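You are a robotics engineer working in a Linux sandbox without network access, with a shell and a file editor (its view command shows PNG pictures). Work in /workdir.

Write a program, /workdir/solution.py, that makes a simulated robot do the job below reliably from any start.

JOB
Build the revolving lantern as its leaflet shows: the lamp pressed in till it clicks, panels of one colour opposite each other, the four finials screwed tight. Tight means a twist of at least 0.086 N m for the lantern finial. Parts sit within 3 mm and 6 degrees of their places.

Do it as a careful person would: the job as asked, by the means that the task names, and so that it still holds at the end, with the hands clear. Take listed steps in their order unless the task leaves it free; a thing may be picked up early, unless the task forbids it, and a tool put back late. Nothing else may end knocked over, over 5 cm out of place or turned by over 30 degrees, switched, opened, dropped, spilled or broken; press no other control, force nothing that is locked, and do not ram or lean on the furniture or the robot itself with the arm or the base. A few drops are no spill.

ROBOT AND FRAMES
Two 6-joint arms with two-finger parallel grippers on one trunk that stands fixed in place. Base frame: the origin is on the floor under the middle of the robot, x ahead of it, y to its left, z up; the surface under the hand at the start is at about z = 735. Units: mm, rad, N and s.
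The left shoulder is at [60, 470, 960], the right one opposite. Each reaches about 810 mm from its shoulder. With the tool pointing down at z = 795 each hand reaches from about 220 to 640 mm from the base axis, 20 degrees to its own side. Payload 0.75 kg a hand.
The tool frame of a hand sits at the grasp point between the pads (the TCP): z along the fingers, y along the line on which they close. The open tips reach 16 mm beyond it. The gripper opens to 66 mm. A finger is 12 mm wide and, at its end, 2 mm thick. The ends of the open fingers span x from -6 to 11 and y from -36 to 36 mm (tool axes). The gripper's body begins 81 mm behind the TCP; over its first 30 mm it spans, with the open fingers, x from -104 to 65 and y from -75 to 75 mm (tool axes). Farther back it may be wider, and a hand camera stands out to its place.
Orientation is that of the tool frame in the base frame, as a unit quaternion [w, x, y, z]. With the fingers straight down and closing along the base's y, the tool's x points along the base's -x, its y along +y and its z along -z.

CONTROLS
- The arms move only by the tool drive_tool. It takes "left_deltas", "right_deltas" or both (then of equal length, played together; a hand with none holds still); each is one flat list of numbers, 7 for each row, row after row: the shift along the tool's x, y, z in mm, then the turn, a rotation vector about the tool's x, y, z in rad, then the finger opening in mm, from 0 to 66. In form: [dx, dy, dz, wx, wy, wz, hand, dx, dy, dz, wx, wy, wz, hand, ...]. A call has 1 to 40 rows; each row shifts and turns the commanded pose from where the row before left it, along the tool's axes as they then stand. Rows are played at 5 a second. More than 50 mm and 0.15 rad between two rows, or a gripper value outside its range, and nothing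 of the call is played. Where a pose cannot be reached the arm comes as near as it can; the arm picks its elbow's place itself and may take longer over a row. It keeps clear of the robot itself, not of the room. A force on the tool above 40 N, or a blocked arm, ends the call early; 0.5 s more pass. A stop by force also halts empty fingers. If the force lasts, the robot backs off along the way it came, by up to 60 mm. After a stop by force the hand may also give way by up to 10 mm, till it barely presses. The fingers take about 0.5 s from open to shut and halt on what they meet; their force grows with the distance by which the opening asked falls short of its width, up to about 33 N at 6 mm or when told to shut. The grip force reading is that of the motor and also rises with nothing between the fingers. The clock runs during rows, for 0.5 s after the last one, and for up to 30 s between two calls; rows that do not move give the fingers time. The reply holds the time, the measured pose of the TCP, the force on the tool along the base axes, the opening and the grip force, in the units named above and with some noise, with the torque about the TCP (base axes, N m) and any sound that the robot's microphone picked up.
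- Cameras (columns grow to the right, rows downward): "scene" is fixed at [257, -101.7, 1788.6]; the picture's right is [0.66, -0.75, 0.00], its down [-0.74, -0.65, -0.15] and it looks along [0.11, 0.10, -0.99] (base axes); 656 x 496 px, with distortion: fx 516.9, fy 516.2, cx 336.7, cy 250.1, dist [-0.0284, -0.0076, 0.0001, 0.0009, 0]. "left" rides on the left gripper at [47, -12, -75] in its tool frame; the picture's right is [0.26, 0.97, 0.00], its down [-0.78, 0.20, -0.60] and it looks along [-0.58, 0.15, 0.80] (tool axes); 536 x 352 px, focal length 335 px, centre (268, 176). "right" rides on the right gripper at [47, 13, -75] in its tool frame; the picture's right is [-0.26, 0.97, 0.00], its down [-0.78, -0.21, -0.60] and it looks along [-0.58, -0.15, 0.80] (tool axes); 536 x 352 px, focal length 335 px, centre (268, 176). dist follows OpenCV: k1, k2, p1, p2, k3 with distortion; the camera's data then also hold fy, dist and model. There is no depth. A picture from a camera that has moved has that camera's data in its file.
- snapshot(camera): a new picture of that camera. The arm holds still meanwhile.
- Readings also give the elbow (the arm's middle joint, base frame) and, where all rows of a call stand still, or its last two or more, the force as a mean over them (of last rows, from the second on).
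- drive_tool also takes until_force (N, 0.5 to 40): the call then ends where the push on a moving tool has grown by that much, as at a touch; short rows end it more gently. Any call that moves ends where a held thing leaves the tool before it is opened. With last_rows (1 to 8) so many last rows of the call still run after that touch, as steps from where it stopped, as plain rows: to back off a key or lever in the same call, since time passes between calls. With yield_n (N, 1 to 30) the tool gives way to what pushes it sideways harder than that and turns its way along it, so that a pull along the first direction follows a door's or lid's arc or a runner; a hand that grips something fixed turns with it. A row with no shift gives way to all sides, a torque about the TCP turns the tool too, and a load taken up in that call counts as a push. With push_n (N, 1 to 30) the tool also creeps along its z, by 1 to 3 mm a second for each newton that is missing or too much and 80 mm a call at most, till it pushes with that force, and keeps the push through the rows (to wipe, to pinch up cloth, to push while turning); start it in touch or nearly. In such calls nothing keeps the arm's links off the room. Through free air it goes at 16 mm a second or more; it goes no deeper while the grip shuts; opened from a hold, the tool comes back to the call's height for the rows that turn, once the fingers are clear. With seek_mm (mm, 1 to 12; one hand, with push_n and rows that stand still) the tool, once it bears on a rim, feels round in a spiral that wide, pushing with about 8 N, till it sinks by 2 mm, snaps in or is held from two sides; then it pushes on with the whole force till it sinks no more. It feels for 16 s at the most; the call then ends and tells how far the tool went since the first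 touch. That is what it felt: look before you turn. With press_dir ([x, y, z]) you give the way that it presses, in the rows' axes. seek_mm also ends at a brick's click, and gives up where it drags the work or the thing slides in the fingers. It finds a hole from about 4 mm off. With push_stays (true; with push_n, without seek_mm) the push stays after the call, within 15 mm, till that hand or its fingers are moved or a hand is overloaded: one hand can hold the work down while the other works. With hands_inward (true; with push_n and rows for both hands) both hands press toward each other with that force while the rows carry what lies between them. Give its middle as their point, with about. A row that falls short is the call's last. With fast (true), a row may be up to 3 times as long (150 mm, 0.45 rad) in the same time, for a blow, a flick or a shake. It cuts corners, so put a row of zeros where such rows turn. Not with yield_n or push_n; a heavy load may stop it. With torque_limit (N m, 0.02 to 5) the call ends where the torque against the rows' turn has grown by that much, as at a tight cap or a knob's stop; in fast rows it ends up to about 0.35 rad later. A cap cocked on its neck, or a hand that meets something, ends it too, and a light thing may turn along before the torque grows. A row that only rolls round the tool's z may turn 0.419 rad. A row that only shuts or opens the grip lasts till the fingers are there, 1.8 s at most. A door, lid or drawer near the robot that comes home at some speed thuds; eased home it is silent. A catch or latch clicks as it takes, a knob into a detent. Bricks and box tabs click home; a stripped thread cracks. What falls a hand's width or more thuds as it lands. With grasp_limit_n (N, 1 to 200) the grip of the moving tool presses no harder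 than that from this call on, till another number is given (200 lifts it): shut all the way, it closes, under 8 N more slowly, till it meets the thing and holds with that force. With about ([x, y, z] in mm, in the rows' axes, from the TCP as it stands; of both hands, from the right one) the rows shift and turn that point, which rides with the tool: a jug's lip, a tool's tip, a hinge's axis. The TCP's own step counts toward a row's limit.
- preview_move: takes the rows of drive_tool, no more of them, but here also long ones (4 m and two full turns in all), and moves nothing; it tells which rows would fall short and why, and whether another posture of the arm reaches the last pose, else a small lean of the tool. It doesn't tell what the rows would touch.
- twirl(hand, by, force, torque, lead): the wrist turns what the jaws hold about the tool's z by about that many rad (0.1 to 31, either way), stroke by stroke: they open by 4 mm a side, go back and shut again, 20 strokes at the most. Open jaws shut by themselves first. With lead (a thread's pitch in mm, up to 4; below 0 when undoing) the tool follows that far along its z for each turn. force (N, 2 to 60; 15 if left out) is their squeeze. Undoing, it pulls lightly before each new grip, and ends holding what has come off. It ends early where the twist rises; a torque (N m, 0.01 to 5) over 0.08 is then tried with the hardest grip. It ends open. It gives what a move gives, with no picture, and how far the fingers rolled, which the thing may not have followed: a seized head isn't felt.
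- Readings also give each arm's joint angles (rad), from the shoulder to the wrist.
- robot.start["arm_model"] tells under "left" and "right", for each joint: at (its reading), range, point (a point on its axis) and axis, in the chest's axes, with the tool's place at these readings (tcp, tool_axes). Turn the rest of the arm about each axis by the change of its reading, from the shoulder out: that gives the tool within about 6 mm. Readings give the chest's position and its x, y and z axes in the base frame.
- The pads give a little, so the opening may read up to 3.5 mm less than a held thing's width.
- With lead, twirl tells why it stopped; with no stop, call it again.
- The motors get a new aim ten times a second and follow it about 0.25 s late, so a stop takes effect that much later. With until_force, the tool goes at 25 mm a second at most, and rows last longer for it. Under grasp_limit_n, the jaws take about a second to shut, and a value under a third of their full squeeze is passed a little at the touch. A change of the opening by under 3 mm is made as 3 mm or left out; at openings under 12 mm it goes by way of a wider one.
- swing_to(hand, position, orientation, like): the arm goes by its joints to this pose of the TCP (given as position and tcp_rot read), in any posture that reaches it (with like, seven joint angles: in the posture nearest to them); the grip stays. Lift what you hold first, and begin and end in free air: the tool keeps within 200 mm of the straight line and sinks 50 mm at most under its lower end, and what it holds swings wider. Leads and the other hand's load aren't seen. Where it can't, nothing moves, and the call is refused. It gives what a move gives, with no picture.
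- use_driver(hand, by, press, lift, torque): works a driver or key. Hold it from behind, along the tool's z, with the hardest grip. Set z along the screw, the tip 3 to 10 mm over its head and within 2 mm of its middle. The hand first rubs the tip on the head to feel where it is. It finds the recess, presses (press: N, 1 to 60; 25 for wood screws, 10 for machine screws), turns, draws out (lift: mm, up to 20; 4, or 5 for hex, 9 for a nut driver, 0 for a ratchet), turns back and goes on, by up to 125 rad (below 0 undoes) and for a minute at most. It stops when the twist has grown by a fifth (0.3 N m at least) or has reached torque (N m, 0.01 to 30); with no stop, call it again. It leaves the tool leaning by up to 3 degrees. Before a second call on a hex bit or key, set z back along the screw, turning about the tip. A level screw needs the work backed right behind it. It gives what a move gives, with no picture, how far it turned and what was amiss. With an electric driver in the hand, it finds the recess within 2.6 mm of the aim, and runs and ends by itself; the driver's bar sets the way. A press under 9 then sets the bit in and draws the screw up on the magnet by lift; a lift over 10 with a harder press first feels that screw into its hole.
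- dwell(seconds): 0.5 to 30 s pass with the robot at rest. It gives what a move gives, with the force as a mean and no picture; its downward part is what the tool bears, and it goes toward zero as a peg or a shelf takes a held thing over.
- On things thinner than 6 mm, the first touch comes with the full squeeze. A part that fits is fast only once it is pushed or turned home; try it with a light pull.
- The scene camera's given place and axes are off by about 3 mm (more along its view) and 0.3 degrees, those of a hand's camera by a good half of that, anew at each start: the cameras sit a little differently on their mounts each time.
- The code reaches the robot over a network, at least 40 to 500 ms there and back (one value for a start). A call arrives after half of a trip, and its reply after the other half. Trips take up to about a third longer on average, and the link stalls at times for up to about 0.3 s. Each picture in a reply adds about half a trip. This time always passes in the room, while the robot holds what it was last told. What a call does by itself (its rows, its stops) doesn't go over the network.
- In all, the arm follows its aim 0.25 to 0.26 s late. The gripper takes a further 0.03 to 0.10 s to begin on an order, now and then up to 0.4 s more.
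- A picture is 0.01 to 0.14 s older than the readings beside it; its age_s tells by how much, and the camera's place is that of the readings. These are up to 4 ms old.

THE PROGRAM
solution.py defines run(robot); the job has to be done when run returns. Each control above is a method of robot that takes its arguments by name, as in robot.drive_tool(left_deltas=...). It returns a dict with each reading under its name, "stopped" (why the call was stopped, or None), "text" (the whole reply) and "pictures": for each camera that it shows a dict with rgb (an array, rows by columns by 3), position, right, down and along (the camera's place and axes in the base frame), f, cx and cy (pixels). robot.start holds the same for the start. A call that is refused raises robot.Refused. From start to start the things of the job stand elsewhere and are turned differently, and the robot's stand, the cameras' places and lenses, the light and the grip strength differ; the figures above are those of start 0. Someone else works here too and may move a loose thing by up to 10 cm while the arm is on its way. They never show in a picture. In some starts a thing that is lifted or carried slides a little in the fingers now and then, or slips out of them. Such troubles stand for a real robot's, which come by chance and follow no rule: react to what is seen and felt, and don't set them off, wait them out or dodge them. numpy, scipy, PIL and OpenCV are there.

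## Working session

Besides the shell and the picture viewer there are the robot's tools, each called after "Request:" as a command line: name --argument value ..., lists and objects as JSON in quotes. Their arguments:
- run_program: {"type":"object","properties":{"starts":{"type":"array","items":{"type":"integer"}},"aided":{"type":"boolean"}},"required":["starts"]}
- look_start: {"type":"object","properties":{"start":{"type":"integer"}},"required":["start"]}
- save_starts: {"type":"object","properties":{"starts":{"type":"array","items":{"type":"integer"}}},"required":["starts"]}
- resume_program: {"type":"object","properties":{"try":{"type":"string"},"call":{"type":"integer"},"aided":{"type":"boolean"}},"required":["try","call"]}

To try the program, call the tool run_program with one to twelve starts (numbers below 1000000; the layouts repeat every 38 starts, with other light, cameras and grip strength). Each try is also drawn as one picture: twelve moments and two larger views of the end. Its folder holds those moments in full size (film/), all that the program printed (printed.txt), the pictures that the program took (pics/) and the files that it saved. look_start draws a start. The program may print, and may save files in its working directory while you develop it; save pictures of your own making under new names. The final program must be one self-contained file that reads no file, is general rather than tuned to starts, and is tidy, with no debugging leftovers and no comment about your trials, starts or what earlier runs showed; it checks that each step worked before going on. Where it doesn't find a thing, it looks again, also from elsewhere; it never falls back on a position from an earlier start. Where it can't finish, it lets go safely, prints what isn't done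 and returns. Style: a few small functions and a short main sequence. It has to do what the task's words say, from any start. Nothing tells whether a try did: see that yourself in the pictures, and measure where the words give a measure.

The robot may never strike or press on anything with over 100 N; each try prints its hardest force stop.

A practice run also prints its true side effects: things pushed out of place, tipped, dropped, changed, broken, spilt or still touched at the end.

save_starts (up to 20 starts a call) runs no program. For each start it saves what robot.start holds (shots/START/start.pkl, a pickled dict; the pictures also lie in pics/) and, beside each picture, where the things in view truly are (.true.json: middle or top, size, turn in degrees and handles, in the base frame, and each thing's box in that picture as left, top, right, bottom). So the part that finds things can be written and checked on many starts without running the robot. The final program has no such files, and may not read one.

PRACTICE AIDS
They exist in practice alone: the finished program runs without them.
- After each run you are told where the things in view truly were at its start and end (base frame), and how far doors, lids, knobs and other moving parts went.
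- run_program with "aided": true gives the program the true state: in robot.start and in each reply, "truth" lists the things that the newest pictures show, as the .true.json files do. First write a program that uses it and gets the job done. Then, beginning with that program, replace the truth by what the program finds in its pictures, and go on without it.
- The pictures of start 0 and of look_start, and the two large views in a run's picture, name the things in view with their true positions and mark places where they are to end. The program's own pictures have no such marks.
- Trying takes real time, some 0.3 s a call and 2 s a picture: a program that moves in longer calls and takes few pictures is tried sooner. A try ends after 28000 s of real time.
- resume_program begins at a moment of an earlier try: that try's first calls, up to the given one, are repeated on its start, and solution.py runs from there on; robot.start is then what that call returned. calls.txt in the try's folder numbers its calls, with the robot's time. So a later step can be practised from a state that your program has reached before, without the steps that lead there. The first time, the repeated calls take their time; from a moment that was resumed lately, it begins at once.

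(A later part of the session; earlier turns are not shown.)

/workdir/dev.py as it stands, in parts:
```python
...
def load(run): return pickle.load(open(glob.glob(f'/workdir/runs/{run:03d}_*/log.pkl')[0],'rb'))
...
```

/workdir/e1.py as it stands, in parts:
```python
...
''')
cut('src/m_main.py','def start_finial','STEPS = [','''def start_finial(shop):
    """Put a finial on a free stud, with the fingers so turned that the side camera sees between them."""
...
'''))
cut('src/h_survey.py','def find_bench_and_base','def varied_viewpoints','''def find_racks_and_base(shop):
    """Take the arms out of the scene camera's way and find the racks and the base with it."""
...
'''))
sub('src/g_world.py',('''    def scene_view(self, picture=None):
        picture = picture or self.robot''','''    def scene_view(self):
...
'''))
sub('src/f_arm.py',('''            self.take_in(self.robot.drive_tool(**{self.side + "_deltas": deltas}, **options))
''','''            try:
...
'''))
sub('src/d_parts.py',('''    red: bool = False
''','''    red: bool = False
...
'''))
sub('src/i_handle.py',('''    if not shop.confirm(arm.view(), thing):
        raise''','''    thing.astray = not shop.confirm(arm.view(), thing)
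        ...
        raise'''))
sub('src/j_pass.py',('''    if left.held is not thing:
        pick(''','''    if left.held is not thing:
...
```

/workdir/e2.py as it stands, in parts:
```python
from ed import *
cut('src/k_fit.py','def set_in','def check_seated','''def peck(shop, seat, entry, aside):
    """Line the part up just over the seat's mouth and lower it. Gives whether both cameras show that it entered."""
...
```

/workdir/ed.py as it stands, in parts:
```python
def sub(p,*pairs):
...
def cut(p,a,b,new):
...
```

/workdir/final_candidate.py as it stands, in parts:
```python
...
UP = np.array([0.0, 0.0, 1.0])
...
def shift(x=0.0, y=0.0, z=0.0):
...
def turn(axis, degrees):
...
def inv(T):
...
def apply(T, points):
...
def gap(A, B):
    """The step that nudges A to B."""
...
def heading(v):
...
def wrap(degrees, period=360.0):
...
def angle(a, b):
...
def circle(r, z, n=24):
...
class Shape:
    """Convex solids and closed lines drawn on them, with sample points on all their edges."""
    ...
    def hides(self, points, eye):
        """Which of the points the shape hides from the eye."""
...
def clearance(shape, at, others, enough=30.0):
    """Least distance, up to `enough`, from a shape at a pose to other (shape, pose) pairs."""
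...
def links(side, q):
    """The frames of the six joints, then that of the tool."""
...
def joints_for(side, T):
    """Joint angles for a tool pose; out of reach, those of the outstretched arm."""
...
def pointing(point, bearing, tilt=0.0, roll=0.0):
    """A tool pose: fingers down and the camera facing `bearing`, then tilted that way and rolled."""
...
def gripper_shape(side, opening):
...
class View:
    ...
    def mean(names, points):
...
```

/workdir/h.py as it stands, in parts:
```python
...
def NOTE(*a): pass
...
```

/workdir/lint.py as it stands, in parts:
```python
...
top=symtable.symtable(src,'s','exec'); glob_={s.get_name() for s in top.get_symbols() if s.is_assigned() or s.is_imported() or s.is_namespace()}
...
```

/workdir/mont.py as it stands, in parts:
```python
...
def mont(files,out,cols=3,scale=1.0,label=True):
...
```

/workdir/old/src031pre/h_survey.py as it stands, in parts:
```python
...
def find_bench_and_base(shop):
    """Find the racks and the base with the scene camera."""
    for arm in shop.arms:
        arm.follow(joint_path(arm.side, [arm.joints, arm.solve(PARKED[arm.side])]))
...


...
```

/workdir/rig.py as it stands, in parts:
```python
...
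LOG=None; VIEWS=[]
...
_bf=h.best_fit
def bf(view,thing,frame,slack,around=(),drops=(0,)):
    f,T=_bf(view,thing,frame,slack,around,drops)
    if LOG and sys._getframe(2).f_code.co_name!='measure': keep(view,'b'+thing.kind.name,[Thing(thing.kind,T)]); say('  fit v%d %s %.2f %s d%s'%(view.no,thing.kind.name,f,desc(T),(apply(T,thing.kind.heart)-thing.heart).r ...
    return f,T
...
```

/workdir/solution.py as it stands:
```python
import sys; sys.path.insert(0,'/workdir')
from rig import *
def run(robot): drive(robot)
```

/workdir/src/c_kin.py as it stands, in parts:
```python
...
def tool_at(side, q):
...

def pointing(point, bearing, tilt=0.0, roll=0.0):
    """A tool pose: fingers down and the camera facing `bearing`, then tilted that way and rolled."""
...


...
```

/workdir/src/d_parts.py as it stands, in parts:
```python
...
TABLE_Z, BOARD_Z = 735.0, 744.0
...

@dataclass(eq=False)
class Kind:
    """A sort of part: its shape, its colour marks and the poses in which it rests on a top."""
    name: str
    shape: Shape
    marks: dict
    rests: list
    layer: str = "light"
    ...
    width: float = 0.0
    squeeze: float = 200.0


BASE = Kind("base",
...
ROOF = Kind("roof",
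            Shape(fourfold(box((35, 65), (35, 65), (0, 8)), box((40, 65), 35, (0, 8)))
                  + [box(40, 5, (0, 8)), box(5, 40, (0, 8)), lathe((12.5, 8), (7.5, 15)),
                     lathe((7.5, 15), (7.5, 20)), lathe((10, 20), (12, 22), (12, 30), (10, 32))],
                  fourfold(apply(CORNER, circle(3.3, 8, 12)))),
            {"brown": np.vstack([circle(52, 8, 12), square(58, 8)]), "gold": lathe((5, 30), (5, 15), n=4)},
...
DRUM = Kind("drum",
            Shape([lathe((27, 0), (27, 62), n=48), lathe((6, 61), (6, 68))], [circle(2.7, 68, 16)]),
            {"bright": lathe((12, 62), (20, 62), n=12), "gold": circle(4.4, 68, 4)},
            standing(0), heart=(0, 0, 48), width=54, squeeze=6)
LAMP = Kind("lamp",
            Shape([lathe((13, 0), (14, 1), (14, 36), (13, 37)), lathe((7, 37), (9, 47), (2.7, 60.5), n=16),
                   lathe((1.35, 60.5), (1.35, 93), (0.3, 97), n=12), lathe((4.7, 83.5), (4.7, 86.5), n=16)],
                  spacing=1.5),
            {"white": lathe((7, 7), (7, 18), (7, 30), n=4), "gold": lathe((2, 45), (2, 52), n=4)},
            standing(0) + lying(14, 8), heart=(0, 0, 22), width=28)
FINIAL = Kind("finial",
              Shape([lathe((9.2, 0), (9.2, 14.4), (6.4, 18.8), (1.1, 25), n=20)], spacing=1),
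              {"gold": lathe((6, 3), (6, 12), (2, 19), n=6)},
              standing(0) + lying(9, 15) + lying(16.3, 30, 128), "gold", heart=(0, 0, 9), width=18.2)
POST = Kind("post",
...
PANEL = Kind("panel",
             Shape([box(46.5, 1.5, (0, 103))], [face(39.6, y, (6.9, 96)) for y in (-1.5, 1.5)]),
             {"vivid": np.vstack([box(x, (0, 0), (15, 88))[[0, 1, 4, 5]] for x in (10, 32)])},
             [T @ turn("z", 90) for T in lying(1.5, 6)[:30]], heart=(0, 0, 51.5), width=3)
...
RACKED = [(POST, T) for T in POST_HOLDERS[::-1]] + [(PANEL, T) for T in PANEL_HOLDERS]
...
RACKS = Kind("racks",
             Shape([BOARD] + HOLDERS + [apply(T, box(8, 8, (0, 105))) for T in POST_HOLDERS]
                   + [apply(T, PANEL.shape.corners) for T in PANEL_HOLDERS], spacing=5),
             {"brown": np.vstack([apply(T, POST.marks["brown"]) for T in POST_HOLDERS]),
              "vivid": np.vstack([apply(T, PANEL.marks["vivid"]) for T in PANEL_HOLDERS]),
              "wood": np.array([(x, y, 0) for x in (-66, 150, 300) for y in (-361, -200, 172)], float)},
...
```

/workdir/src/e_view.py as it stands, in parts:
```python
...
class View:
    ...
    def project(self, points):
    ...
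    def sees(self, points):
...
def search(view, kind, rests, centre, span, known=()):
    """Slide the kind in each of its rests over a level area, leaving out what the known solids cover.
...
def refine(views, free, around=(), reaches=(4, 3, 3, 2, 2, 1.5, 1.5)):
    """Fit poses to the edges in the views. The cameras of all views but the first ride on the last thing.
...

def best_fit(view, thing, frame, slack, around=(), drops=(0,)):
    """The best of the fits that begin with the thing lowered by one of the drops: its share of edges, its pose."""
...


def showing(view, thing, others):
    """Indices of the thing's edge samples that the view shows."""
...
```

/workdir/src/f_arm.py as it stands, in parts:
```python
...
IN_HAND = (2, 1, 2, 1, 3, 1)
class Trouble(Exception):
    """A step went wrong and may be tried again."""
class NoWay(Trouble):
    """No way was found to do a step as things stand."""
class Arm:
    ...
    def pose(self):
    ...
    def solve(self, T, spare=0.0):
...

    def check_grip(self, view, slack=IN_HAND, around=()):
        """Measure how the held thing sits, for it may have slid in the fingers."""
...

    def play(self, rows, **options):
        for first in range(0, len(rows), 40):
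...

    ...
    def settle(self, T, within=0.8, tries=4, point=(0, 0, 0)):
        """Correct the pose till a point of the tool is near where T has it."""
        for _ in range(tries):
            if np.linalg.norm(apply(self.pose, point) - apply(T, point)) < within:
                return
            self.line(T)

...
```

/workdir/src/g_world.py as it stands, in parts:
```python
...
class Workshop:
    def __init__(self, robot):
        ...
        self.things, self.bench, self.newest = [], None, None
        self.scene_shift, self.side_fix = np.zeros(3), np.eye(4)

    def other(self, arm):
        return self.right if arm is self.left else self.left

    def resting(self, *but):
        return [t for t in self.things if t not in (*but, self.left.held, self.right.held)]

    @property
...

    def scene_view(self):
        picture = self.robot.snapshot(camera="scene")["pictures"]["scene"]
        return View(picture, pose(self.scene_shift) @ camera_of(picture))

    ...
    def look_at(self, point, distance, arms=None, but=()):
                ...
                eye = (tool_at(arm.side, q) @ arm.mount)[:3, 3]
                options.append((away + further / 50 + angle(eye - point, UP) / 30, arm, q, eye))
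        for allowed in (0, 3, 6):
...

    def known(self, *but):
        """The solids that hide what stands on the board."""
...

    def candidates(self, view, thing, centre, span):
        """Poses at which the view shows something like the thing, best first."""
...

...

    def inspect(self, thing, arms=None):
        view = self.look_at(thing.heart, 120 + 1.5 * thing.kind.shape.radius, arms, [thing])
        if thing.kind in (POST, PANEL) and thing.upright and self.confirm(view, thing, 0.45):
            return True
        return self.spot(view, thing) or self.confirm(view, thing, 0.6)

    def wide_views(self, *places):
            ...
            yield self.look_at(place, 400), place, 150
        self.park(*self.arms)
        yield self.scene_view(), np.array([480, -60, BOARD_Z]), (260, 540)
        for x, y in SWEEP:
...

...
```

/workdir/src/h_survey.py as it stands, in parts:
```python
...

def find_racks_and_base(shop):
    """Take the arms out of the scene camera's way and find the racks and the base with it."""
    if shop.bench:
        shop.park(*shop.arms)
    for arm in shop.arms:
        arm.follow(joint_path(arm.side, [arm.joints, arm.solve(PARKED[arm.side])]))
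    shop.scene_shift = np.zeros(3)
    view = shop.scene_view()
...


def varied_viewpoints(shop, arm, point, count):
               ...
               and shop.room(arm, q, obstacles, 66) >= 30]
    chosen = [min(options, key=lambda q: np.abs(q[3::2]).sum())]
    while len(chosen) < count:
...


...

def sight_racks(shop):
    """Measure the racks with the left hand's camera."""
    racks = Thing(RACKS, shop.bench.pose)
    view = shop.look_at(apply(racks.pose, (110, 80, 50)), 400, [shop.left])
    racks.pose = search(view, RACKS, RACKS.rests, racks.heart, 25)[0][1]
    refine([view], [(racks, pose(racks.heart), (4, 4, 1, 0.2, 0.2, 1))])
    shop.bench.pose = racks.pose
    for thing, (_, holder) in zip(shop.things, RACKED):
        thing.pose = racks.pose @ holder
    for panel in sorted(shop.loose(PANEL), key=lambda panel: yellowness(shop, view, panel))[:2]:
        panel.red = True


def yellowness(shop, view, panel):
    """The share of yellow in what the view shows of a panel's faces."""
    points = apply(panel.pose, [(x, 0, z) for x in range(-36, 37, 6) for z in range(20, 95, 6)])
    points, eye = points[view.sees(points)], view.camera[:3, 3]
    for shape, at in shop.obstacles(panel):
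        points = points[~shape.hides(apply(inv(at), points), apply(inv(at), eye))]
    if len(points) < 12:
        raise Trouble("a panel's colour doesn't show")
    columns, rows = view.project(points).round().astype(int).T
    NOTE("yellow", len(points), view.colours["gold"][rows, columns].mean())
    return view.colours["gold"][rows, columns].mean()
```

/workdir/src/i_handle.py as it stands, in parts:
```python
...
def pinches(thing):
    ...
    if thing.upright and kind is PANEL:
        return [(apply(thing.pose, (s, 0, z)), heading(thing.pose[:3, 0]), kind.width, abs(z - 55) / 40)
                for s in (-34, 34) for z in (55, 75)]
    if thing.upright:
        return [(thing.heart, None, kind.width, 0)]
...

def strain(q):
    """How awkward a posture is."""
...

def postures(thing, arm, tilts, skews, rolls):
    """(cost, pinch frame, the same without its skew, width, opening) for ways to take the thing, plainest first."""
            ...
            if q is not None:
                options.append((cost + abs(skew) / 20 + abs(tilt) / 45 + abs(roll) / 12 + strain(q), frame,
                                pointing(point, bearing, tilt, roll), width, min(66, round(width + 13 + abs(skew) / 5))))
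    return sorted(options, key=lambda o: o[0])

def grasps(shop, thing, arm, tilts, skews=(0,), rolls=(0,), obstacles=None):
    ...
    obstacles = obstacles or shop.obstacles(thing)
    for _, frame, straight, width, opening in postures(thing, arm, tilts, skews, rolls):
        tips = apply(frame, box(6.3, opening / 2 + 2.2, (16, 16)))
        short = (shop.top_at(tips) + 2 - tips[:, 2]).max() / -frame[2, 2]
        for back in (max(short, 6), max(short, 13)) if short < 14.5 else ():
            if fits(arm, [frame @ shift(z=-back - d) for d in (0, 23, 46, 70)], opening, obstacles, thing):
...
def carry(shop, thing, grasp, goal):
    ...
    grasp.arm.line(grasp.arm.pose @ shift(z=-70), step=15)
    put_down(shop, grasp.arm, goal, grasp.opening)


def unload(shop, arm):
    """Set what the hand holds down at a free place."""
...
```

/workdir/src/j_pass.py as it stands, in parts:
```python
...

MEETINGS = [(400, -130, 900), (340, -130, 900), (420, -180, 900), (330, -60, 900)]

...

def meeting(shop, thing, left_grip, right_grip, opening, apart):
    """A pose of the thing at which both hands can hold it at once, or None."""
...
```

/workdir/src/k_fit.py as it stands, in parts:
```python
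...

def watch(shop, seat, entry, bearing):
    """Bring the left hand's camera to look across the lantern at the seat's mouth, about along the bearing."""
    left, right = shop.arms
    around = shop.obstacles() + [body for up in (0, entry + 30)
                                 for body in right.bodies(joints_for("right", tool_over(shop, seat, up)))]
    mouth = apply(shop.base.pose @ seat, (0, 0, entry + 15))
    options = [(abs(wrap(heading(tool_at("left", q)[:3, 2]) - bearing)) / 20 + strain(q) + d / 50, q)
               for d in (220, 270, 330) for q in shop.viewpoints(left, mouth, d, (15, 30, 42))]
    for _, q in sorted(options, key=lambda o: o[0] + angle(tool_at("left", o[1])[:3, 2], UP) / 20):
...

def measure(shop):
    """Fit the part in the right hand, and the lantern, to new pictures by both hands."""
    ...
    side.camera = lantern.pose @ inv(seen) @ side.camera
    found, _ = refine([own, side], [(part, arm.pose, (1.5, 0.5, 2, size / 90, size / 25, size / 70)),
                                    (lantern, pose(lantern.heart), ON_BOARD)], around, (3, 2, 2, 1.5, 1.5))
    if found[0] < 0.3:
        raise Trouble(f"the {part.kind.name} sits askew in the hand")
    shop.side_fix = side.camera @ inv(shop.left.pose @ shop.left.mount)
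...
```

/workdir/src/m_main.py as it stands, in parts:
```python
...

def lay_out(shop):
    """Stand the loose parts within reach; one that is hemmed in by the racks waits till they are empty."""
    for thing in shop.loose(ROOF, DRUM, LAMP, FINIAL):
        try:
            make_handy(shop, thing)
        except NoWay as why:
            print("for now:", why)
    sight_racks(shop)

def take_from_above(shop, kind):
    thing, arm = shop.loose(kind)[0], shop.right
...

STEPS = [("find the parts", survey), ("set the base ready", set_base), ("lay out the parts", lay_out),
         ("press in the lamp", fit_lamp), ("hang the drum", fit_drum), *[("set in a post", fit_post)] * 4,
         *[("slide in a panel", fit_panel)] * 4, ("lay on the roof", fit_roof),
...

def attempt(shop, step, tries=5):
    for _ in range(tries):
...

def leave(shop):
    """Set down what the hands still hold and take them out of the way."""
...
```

```bash
cd /workdir && cat > t9.py <<'EOF'
from rig import *
UPPER=Shape([box((-30,90),45,(-40,340))],spacing=50)
area=np.array([(x,y,760) for x in range(260,700,30) for y in range(-400,340,30)],float)
C={'park':((270,560,1010),25),'in':((270,170,1070),-50),'mid':((300,400,1010),-15),'out':((190,660,1010),55),'low':((330,600,900),25),'in2':((200,230,1050),-60)}
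def hid(side,T,eye):
    q=joints_for(side,T); fr=links(side,q); assert np.all((q>LOWEST)&(q<HIGHEST)),(side,q)
    return np.mean(sum(s.hides(apply(inv(at),area),apply(inv(at),eye)) for s,at in [(gripper_shape(side,66),fr[6]),(FOREARM_SHAPE,fr[2])])>0)
for s in range(38):
    st=pickle.load(open('shots/%d/start.pkl'%s,'rb')); eye=np.array(st['pictures']['scene']['position'])
    r={side:[hid(side,pointing(np.array(p)*(1,g,1),b*g),eye) for p,b in C.values()] for side,g in(('left',1),('right',-1))}
    if r['left'][0]+r['right'][0]>0.0: print(s,eye.round(),'L',np.array(r['left']),'R',np.array(r['right']))
print(list(C))
ims=[cv2.resize(cv2.imread('shots/%d/pics/000_scene.png'%s),(600,454)) for s in(13,37,12,6)]+[cv2.resize(cv2.imread(sorted(glob.glob('runs/031_start%d/film/*'%s))[k]),(600,454)) for s,k in((13,-1),(16,-1))]
mont(ims,'v/a.png',3)
EOF
python t9.py
```

```text
13 [  41. -961. 1509.] L [0. 0. 0. 0. 0. 0.] R [0.73 0.   0.38 0.56 0.65 0.02]
37 [  50. -780. 1365.] L [0. 0. 0. 0. 0. 0.] R [0.63 0.   0.29 0.96 0.71 0.02]
['park', 'in', 'mid', 'out', 'low', 'in2']
```

View /workdir/v/a.png

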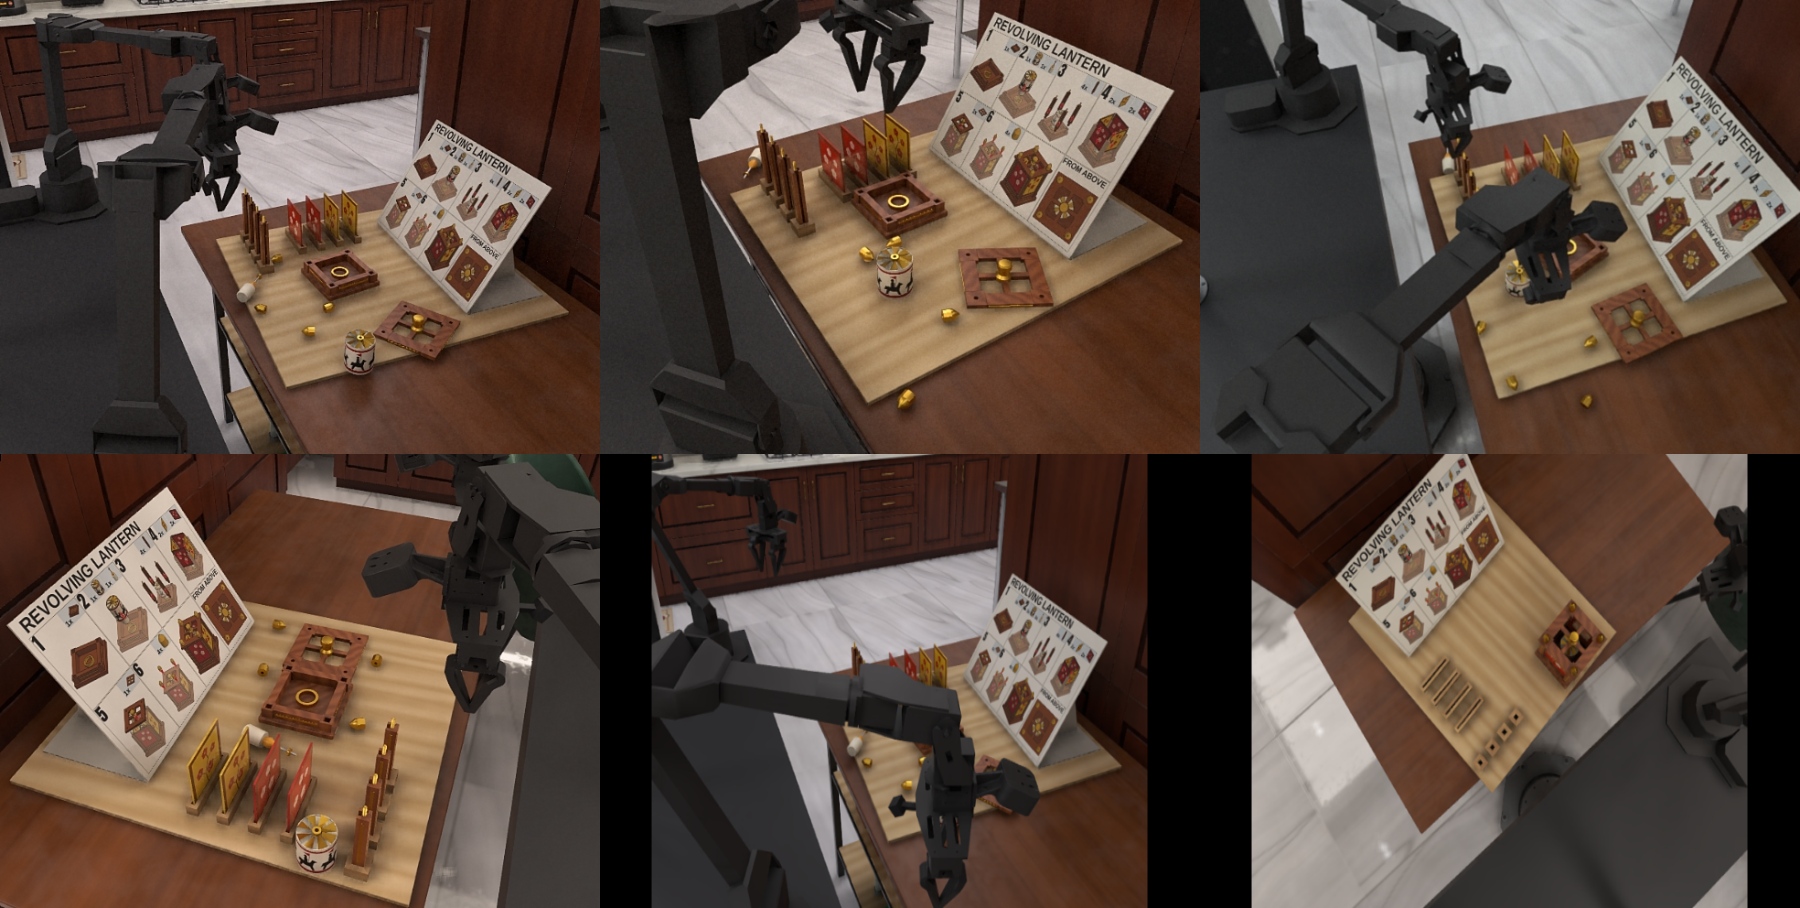

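```bash
cd /workdir && cp -r src old/src031 && cat t6.py | head -30 && cat > e3.py <<'EOF'
from ed import *
# --- fits
cut('src/e_view.py','def best_fit','def showing','''def best_fit(view, thing, frame, slack, around=(), starts=None):
    """Fit the thing from its pose, or from one start after another till it fits well. Gives the share and the pose."""
    results = []
    for start in starts or [thing.pose]:
        trial = Thing(thing.kind, start)
        found, _ = refine([view], [(trial, frame, slack)], around)
        results.append((found[0], trial.pose))
        if found[0] > 0.78:
            break
    return max(results, key=lambda r: r[0] - 0.003 * np.linalg.norm(apply(r[1], thing.kind.heart) - thing.heart))


''')
cut('src/f_arm.py','    def check_grip','    def play','''    def fit_held(self, view, slack=IN_HAND, around=()):
        """Fit the held thing, which may have slid down or swung about the pads. Gives the share and the pose."""
        pads = self.pose @ shift(z=8)
        ways = itertools.product((0, 5, 10, 15, -5), range(-72, 73, 12) if self.held.kind is PANEL else (0,))
        starts = [shift(z=-drop) @ pads @ turn("y", swing) @ inv(pads) @ self.held.pose
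                  for drop, swing in sorted(ways, key=lambda way: abs(way[0]) + abs(way[1]) / 2)]
        found, T = best_fit(view, self.held, self.pose, slack, around, starts)
        NOTE("grip", self.held.kind.name, round(found, 2), gap(np.eye(4), inv(self.pose) @ T @ inv(self.grip)), (apply(T, self.held.kind.heart) - self.held.heart).round(1))
        return found, T

    def check_grip(self, view, slack=IN_HAND, around=()):
        """Measure how the held thing sits. Gives whether the view showed it."""
        found, T = self.fit_held(view, slack, around)
        if found > 0.33:
            self.held.pose = T
            self.hold(self.held)
        return found > 0.33

''')
sub('src/f_arm.py',('''        """Correct the pose till a point of the tool is near where T has it."""
        for _ in range(tries):
            if np.linalg.norm(apply(self.pose, point) - apply(T, point)) < within:
''','''        """Correct the pose till a point of the tool is near where T has it, or the tool bears on something."""
        for _ in range(tries):
            if np.linalg.norm(apply(self.pose, point) - apply(T, point)) < within \\
                    or np.linalg.norm(self.reply[self.side + "_contact_force"]) > 18:
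'''))
sub('src/d_parts.py',('''    squeeze: float = 200.0
''','''    squeeze: float = 200.0
    faint: float = 0.33
'''),('"gold", heart=(0, 0, 9), width=18.2)','"gold",\n              heart=(0, 0, 9), width=18.2, faint=0.24)'),
('''its colour marks and the poses in which it rests on a top."""''','''its colour marks and the poses in which it rests on a top.

    `layer` is where its edges show, `heart` and `width` where and how wide it is pinched, and
    `faint` the share of its edges below which it counts as not seen.
    """'''))
# --- world
sub('src/g_world.py',('''SIGHT =''','''TUCKED = {"left": pointing((270, 170, 1070), -50), "right": pointing((270, -170, 1070), 50)}
WORK_PLACE = np.array([(x, y, BOARD_Z) for x in range(260, 700, 40) for y in range(-400, 340, 40)])
SIGHT ='''),
('''np.zeros(3), np.eye(4)

''','''np.zeros(3), np.eye(4)
        self.setbacks, self.random = 0, np.random.default_rng(0)

    def whim(self):
        """Noise for the cost of a choice. It grows with the setbacks in a row, so that a new try goes another way."""
        return self.random.uniform(0, 0.8) * self.setbacks

'''),
('''    def scene_view(self):
''','''    def out_of_sight(self, arm):
        """A resting pose in which the arm hides little of the work place from the scene camera."""
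        def hidden(T):
            eye = self.robot.start["pictures"]["scene"]["position"]
            return sum(shape.hides(apply(inv(at), WORK_PLACE), apply(inv(at), eye)).mean()
                       for shape, at in arm.bodies(arm.solve(T)))

        return min(PARKED[arm.side], TUCKED[arm.side], key=hidden)

    def scene_view(self):
        for arm in self.arms:
            if self.bench:
                self.travel(arm, self.out_of_sight(arm))
            else:
                arm.follow(joint_path(arm.side, [arm.joints, arm.solve(self.out_of_sight(arm))]))
'''),
('''        self.park(*self.arms)
        yield self.scene_view()''','''        yield self.scene_view()'''),
('''angle(eye - point, UP) / 30, arm, q, eye))''','''angle(eye - point, UP) / 30 + 2 * self.whim(), arm, q, eye))'''),
('''    def known(self''','''    def aim_across(self, arm, point, bearings, around):
        """Bring the arm's camera to look at a point from the side, about along one of the bearings."""
        options = []
        for distance in (220, 270, 330):
            for q in self.viewpoints(arm, point, distance, (15, 30, 42)):
                ahead = tool_at(arm.side, q)[:3, 2]
                amiss = min(abs(wrap(heading(ahead) - bearing)) for bearing in bearings) + angle(ahead, UP)
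                options.append((amiss / 20 + strain(q) + distance / 50 + self.whim(), q))
        for _, q in sorted(options, key=lambda o: o[0]):
            if self.room(arm, q, self.obstacles() + around, 66) >= 30:
                return self.travel(arm, tool_at(arm.side, q), 66.0)
        raise Trouble("no view from the side")

    def known(self'''))
cut('src/g_world.py','    def candidates','    def inspect','''    def candidates(self, view, thing, centre, span, rests=None):
        """Poses at which the view shows something like the thing, best first."""
        level = np.r_[centre[:2], self.top_at(centre)]
        for score, T in search(view, thing.kind, rests or thing.kind.rests, level, span, self.known(thing)):
            heart = apply(T, thing.kind.heart)
            ray = heart - view.camera[:3, 3]
            if score > 0.45:
                yield pose(ray / ray[2] * (self.top_at(heart) - level[2])) @ T

    def spot(self, view, thing, span=30):
        """Measure the thing's pose, if the view shows it, in whichever way it rests, near where it is thought to be."""
        results, around = [(0, None)], [t.body for t in self.resting(thing)]
        for _, rests in itertools.groupby(thing.kind.rests, key=lambda rest: round(rest[2, 2], 2)):
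            for guess in itertools.islice(self.candidates(view, thing, thing.heart, span, list(rests)), 1):
                trial = Thing(thing.kind, guess)
                uneven = np.ptp(self.top_at(apply(guess, thing.kind.shape.corners))) > 0
                slack = (6, 6, 5, 8, 8, 10) if uneven else (6, 6, 1, 1, 1, 10)
                results.append(best_fit(view, trial, pose(trial.heart), slack, around))
        found, T = max(results, key=lambda r: r[0])
        if found > thing.kind.faint:
            thing.pose = T
        return found > thing.kind.faint

    def confirm(self, view, thing, spare=0.0):
        """Improve the thing's pose, if the view shows it there."""
        found, T = best_fit(view, thing, pose(thing.heart), (3, 3, 1, 1, 1, 2), self.obstacles(thing)[1:])
        if found > thing.kind.faint + spare:
            thing.pose = T
        return found > thing.kind.faint + spare

''')
sub('src/g_world.py',('self.confirm(view, thing, 0.45)','self.confirm(view, thing, 0.12)'),('self.confirm(view, thing, 0.6)','self.confirm(view, thing, 0.27)'))
# strain moves to the geometry
s=open('src/i_handle.py').read(); i=s.index('def strain'); j=s.index('def postures'); st=s[i:j]; open('src/i_handle.py','w').write(s[:i]+s[j:])
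sub('src/c_kin.py',('def pointing',st+'def pointing'))
# --- survey
sub('src/h_survey.py',('''    """Take the arms out of the scene camera's way and find the racks and the base with it."""
    if shop.bench:
        shop.park(*shop.arms)
    for arm in shop.arms:
        arm.follow(joint_path(arm.side, [arm.joints, arm.solve(PARKED[arm.side])]))
''','''    """Find the racks and the base with the scene camera."""
'''),
('''    chosen = [min(options''','''    if not options:
        raise Trouble("no view of the base")
    chosen = [min(options'''),('key=lambda q: np.abs(q[3::2]).sum())]','key=lambda q: np.abs(q[3::2]).sum() + shop.whim())]'))
cut('src/h_survey.py','def sight_racks',None,'''def sight_racks(shop):
    """Measure the racks with the left hand's camera, and tell the red panels from the yellow ones."""
    racks = Thing(RACKS, shop.bench.pose)
    view = shop.look_at(apply(racks.pose, (125, 80, 50)), 400, [shop.left])
    racks.pose = search(view, RACKS, RACKS.rests, racks.heart, 25)[0][1]
    found, _ = refine([view], [(racks, pose(racks.heart), (4, 4, 1, 0.2, 0.2, 1))])
    if found[0] < 0.4:
        raise Trouble("the racks don't show")
    shop.bench.pose = racks.pose
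    for thing, (_, holder) in zip(shop.things, RACKED):
        thing.pose = racks.pose @ holder
    shares = {panel: yellowness(shop, view, panel) for panel in shop.loose(PANEL)}
    second, third = sorted(shares.values())[1:3]
    if not second <= UNSURE <= third or third - second < 0.15:
        raise Trouble("the panels' colours don't show")
    for panel, share in shares.items():
        panel.red = share <= second


def yellowness(shop, view, panel):
    """The share of yellow in what the view shows of a panel's faces."""
    points = apply(panel.pose, [(x, 0, z) for x in range(-36, 37, 6) for z in range(20, 95, 6)])
    points, eye = points[view.sees(points)], view.camera[:3, 3]
    for shape, at in shop.obstacles(panel):
        points = points[~shape.hides(apply(inv(at), points), apply(inv(at), eye))]
    columns, rows = view.project(points).round().astype(int).T
    NOTE("yellow", len(points), view.colours["gold"][rows, columns].sum() / max(1, len(points)))
    return view.colours["gold"][rows, columns].mean() if len(points) > 12 else UNSURE
''')
sub('src/h_survey.py',('''def find_racks_and_base''','''UNSURE = 0.25


def find_racks_and_base'''))
# --- grasps
sub('src/i_handle.py',('''        return [(apply(thing.pose, (s, 0, z)), heading(thing.pose[:3, 0]), kind.width, abs(z - 55) / 40)
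                for s in (-34, 34) for z in (55, 75)]
''','''        return [(apply(thing.pose, (side * s, 0, z)), heading(thing.pose[:3, 0]), kind.width, s / 8)
                for s, z in ((1, 56), (12, 60), (23, 90), (34, 55), (34, 75)) for side in (-1, 1)]
'''),
('def postures(thing, arm','def postures(shop, thing, arm'),('in postures(thing, arm','in postures(shop, thing, arm'),
('''                options.append((cost + abs(skew) / 20 + abs(tilt) / 45 + abs(roll) / 12 + strain(q), frame,
                                pointing(point, bearing, tilt, roll), width, min(66, round(width + 13 + abs(skew) / 5))))
''','''                effort = cost + abs(skew) / 20 + abs(tilt) / 45 + abs(roll) / 12 + strain(q) + shop.whim()
                opening = min(66, round(width + 13 + abs(skew) / 5))
                options.append((effort, frame, pointing(point, bearing, tilt, roll), width, opening))
'''),
('''        short = (shop.top_at(tips) + 2 - tips[:, 2]).max() / -frame[2, 2]
''','''        short = (shop.top_at(tips + circle(5, 0, 4)[:, None]) + 2 - tips[:, 2]).max() / -frame[2, 2]
'''),
('''    put_down(shop, grasp.arm, goal, grasp.opening)

''','''    put_down(shop, grasp.arm, goal, grasp.opening)
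    shop.setbacks = 0

'''))
# --- passing
cut('src/j_pass.py','def meeting',None,'''def meeting(shop, thing, left_grip, right_grip, apart=11, leans=(0,)):
    """A pose of the thing at which both hands can hold it at once, or None."""
    (left, right), opening, options = shop.arms, round(thing.kind.width + 13), []
    grippers = [(gripper_shape("left", opening), inv(left_grip)), (gripper_shape("right", opening), inv(right_grip))]
    if clearance(*grippers[0], grippers[1:]) < apart:
        return None
    for point, yaw, lean in itertools.product(MEETINGS, range(0, 360, 15), leans):
        T = pose(point) @ turn("z", yaw) @ turn("y", lean) @ shift(z=-50)
        qs = [arm.solve(T @ inv(grip) @ shift(z=-back), 0.1 - back / 1000)
              for arm, grip in ((left, left_grip), (right, right_grip)) for back in (0, 70)]
        if all(q is not None for q in qs):
            options.append((strain(qs[0]) + strain(qs[2]), T, qs[0], qs[2]))
    for _, T, left_joints, right_joints in sorted(options, key=lambda o: o[0])[:8]:
        there = left.bodies(left_joints, opening)[:2]
        if min(clearance(*body, there) for body in right.bodies(right_joints, opening)[:2]) > apart - 1 \\
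                and all(clearance(*body, shop.obstacles(thing)) > 20 for body in there + [(thing.kind.shape, T)]):
            return T
    return None


def plan_passing(shop, thing, grips):
    """A grasp by the left hand from which the right hand can take the thing with one of the grips.

    Fingers that come at a skew may reach only a little way over the thing, or they would wedge it in its holder.
    """
    obstacles = shop.obstacles(thing)
    tilts = [sign * tilt for tilt in (75, 68, 60, 52, 45) for sign in (-1, 1)]
    for skew in (0, 4, 8, 12, 18):
        for grasp in grasps(shop, thing, shop.left, tilts, {skew, -skew}):
            beside = apply(grasp.grip, thing.kind.shape.sparse)
            beside = beside[np.abs(beside[:, 0]) < 11 - beside[:, 2] / 3]
            if (16 - beside[:, 2].min()) * skew < 400 \\
                    and fits(shop.left, [shift(z=up) @ grasp.tool for up in (15, 30)], grasp.opening, obstacles) \\
                    and any(meeting(shop, thing, grasp.grip, grip) is not None for grip in grips):
                return grasp
    raise NoWay(f"no way to pass the {thing.kind.name} from hand to hand")


def take_out(shop, thing, grips):
    """The left hand takes the thing by its side, rights it in its holder and lifts it out; rocks it if it sticks."""
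    if thing.astray:
        shop.locate(thing)
    arm, grasp = shop.left, plan_passing(shop, thing, grips)
    pick(shop, thing, grasp)
    lean = thing.pose[:3, 2] * (1, 1, 0) * (arm.pose[2, 3] - thing.pose[2, 3]) * thing.upright
    racked, low = thing.pose, pose(-lean) @ arm.pose
    for aside in [np.zeros(3), *circle(3, 0, 4)]:
        arm.line(pose(aside) @ low, trust=0)
        arm.line(pose(aside + 32 * UP) @ low, step=8, trust=0)
        NOTE("lift", lean, gap(low, arm.pose)[:3], arm.reply["left_contact_force"])
        if gap(low, arm.pose)[2] > 24:
            return
    arm.line(low, trust=0)
    let_go(arm, grasp.opening)
    thing.pose, thing.astray = racked, True
    raise Trouble(f"the {thing.kind.name} sticks in its holder")


def hold_out(shop, thing, grips):
    """The left hand takes the thing to where the right hand can get it. Gives the grip with which it can."""
    for leans, apart, grip in itertools.product(((0,), (-50, -25, 25, 50)), (11, 7), grips):
        T = meeting(shop, thing, shop.left.grip, grip, apart, leans)
        if T is not None:
            shop.travel(shop.left, T @ inv(shop.left.grip))
            return grip
    raise NoWay(f"the hands can't meet at the {thing.kind.name}")


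def pass_over(shop, thing, seats):
    """The left hand gives the thing to the right hand, which looks how it hangs and takes it by its top."""
    (left, right), opening = shop.arms, thing.kind.width + 13

    def effort(grip):
        ways = [right.solve(shop.base.pose @ seat @ inv(grip), 0.05) for seat in seats]
        return min([strain(q) for q in ways if q is not None], default=99) + angle(grip[:3, 2], -UP) / 20

    grips = sorted((grip for grip in top_grips(thing.kind) if effort(grip) < 9), key=effort)
    if left.held is not thing:
        take_out(shop, thing, grips)
    grip, planned = hold_out(shop, thing, grips), left.grip
    across = heading(left.pose[:3, 1])
    shop.aim_across(right, thing.heart, (across, across + 180), left.bodies())
    if not left.check_grip(right.view(), (3, 2, 3, 1.5, 4, 1.5), left.bodies()[:1]):
        raise Trouble(f"the {thing.kind.name} doesn't show in the left hand")
    if distance_apart(thing.kind, planned, left.grip) > 8:
        grip = hold_out(shop, thing, grips)
    shop.travel(right, thing.pose @ inv(grip) @ shift(z=-60), opening, rest=1)
    _, thing.pose = best_fit(right.view(), thing, left.pose, (1, 2.5, 1, 1, 0.5, 1), left.bodies()[:1])
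    NOTE("fine", gap(np.eye(4), inv(left.pose) @ thing.pose @ inv(left.grip)))
    left.hold(thing)
    reach_and_close(right, thing, thing.pose @ inv(grip), thing.kind.width, 1)
    right.hold(thing)
    let_go(left, opening + 8)
''')
sub('src/j_pass.py',('[(400, -130, 900), (340, -130, 900), (420, -180, 900), (330, -60, 900)]','[(400, -130, 950), (340, -130, 950), (420, -180, 950), (330, -60, 950)]'))
sub('src/d_parts.py',('''@dataclass(eq=False)
class Thing''','''def distance_apart(kind, A, B):
    """How far the farthest corner of a kind moves between two poses."""
    return np.linalg.norm(apply(A, kind.shape.corners) - apply(B, kind.shape.corners), axis=1).max()


@dataclass(eq=False)
class Thing'''))
cut('src/k_fit.py','def watch','def measure','''def watch(shop, seat, entry, bearing):
    """Bring the left hand's camera to look across the lantern at the seat's mouth, about along the bearing."""
    way = [joints_for("right", tool_over(shop, seat, up)) for up in (0, entry + 30)]
    shop.aim_across(shop.left, apply(shop.base.pose @ seat, (0, 0, entry + 15)), [bearing],
                    [body for q in way for body in shop.right.bodies(q)])


''')
sub('src/k_fit.py',('''    found, _ = refine([own, side]''','''    _, slid = arm.fit_held(side, around=around + [lantern.body])
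    if distance_apart(part.kind, slid, part.pose) > 4:
        part.pose = slid
    found, _ = refine([own, side]'''),('''    if found[0] < 0.3:
        raise Trouble(f"the {part.kind.name} sits''','''    if found[0] < part.kind.faint + 0.06:
        raise Trouble(f"the {part.kind.name} sits'''))
# --- main
cut('src/m_main.py','def lay_out','def take_from_above','''def lay_out(shop):
    """Stand the loose parts within reach; one that is hemmed in by the racks waits till they are empty."""
    for thing in shop.loose(ROOF, DRUM, LAMP, FINIAL):
        attempt(shop, functools.partial(make_handy, thing=thing))


''')
sub('src/m_main.py',('''("lay out the parts", lay_out),
         ("press''','''("lay out the parts", lay_out),
         ("tell the panels apart", sight_racks), ("press'''))
cut('src/m_main.py','def attempt','def leave','''def attempt(shop, step):
    """Try a step till it works or the setbacks grow too many. Gives whether it worked."""
    shop.setbacks = 0
    for _ in range(12):
        try:
            step(shop)
            return True
        except Trouble as trouble:
            print("trouble:", trouble)
            NOTE("TROUBLE", trouble)
            recover(shop)
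            shop.setbacks += 3 if isinstance(trouble, NoWay) else 1
            if shop.setbacks > 5:
                break
    return False


''')
sub('rig.py',("def bf(view,thing,frame,slack,around=(),drops=(0,)):","def bf(view,thing,frame,slack,around=(),starts=None):"),("_bf(view,thing,frame,slack,around,drops)","_bf(view,thing,frame,slack,around,starts)"),
("if LOG and sys._getframe(2).f_code.co_name!='measure':","if LOG and 'measure' not in (sys._getframe(1).f_code.co_name,sys._getframe(2).f_code.co_name):"))
EOF
python e3.py && python build.py && python lint.py | grep -v "unused local"; python build.py dev
```

```text
from t3 import *
def top(shop,hl=(),s=.55):
    im=np.full((int(560*s),int(1300*s),3),255,np.uint8)
    def px(p): return np.c_[(600-p[:,1])*s,(760-p[:,0])*s].astype(np.int32)
    for t in [shop.bench]+shop.things:
        for so in t.solids: cv2.polylines(im,[cv2.convexHull(px(so))],True,(0,0,255) if t in hl else (0,0,0),1)
    cv2.polylines(im,[cv2.convexHull(px(apply(site(shop),BASE.shape.corners)))],True,(0,160,0),1)
    for sh in SHOULDER.values(): cv2.circle(im,tuple(px(sh[None])[0]),int(605*s),(255,150,0),1)
    return im
if __name__=='__main__':
  ims=[]
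  for i in list(map(int,sys.argv[1:])):
    shop=world(i); base=shop.things[8]; bad=[]
    loose=sorted(shop.things[9:],key=lambda t:np.linalg.norm(t.heart-SHOULDER['right']))
    first=[t for t in loose if in_the_way(shop,t)]
    for t in first: handy(shop,t)
    g,base.pose=plan_base_move(shop,base)
    for t in loose:
        if t not in first:
            p=t.pose; o=handy(shop,t)
            if 'FAIL' in o or 'LOOP' in o: bad.append(t); print(i,o,desc(p),desc(t.pose))
    im=top(shop,bad); cv2.putText(im,str(i),(5,20),0,.7,(0,0,0),2); ims.append(im)
    shop.things=shop.things[8:]
    for t in bad: print('   empty racks:',handy(shop,t))
  mont(ims,'v/a.png',2)
1883 lines; longest 146
shadows leave in hides
shadows run in screw_tight
unused globals {'run'}
unused methods []
long lines [257, 935, 1060, 1156, 1238, 1259, 1275, 1828]
```

```bash
cd /workdir && ls && wc -l src/*.py && cat build.py
```

```text
__pycache__
build.py
cal6.pkl
crop.py
dev.py
e1.py
e2.py
e3.py
ed.py
final_candidate.py
g1.py
g10.py
g11.py
g12.py
g2.py
g3.py
g4.py
g5.py
g6.py
g7.py
g8.py
g9.py
h.py
last.sh
lint.py
mem.txt
mont.py
o1.txt
o2.txt
old
pics
rig.py
rp.pkl
rp.py
rq.py
rr.py
runs
rv.py
shots
show.py
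show2.py
show3.py
solution.py
src
start0
t1.py
t10.py
t11.py
t12.py
t2.py
t3.out
t3.py
t4.py
t5.py
t6.py
t7.py
t8.py
t9.py
tr.py
v
x1.py
xl.py
   70 src/a_geom.py
  103 src/b_shape.py
   87 src/c_kin.py
  126 src/d_parts.py
  235 src/e_view.py
  164 src/f_arm.py
  229 src/g_world.py
  125 src/h_survey.py
  248 src/i_handle.py
  106 src/j_pass.py
  158 src/k_fit.py
   74 src/l_screw.py
  169 src/m_main.py
 1894 total
"""python build.py [dev]  -> solution.py (self-contained, or the dev stub)"""
import glob,re,sys,ast
if len(sys.argv)>1:
    open('/workdir/solution.py','w').write("import sys; sys.path.insert(0,'/workdir')\nfrom rig import *\ndef run(robot): drive(robot%s)\n"%(''.join(','+a for a in sys.argv[2:])))
else:
    s=''.join(open(f).read() for f in sorted(glob.glob('/workdir/src/*.py')))
    s=''.join(l for l in s.splitlines(True) if not l.lstrip().startswith('NOTE('))
    ast.parse(s); open('/workdir/solution.py','w').write(s); open('/workdir/final_candidate.py','w').write(s)
    print(len(s.splitlines()),'lines; longest',max(map(len,s.splitlines())))
```

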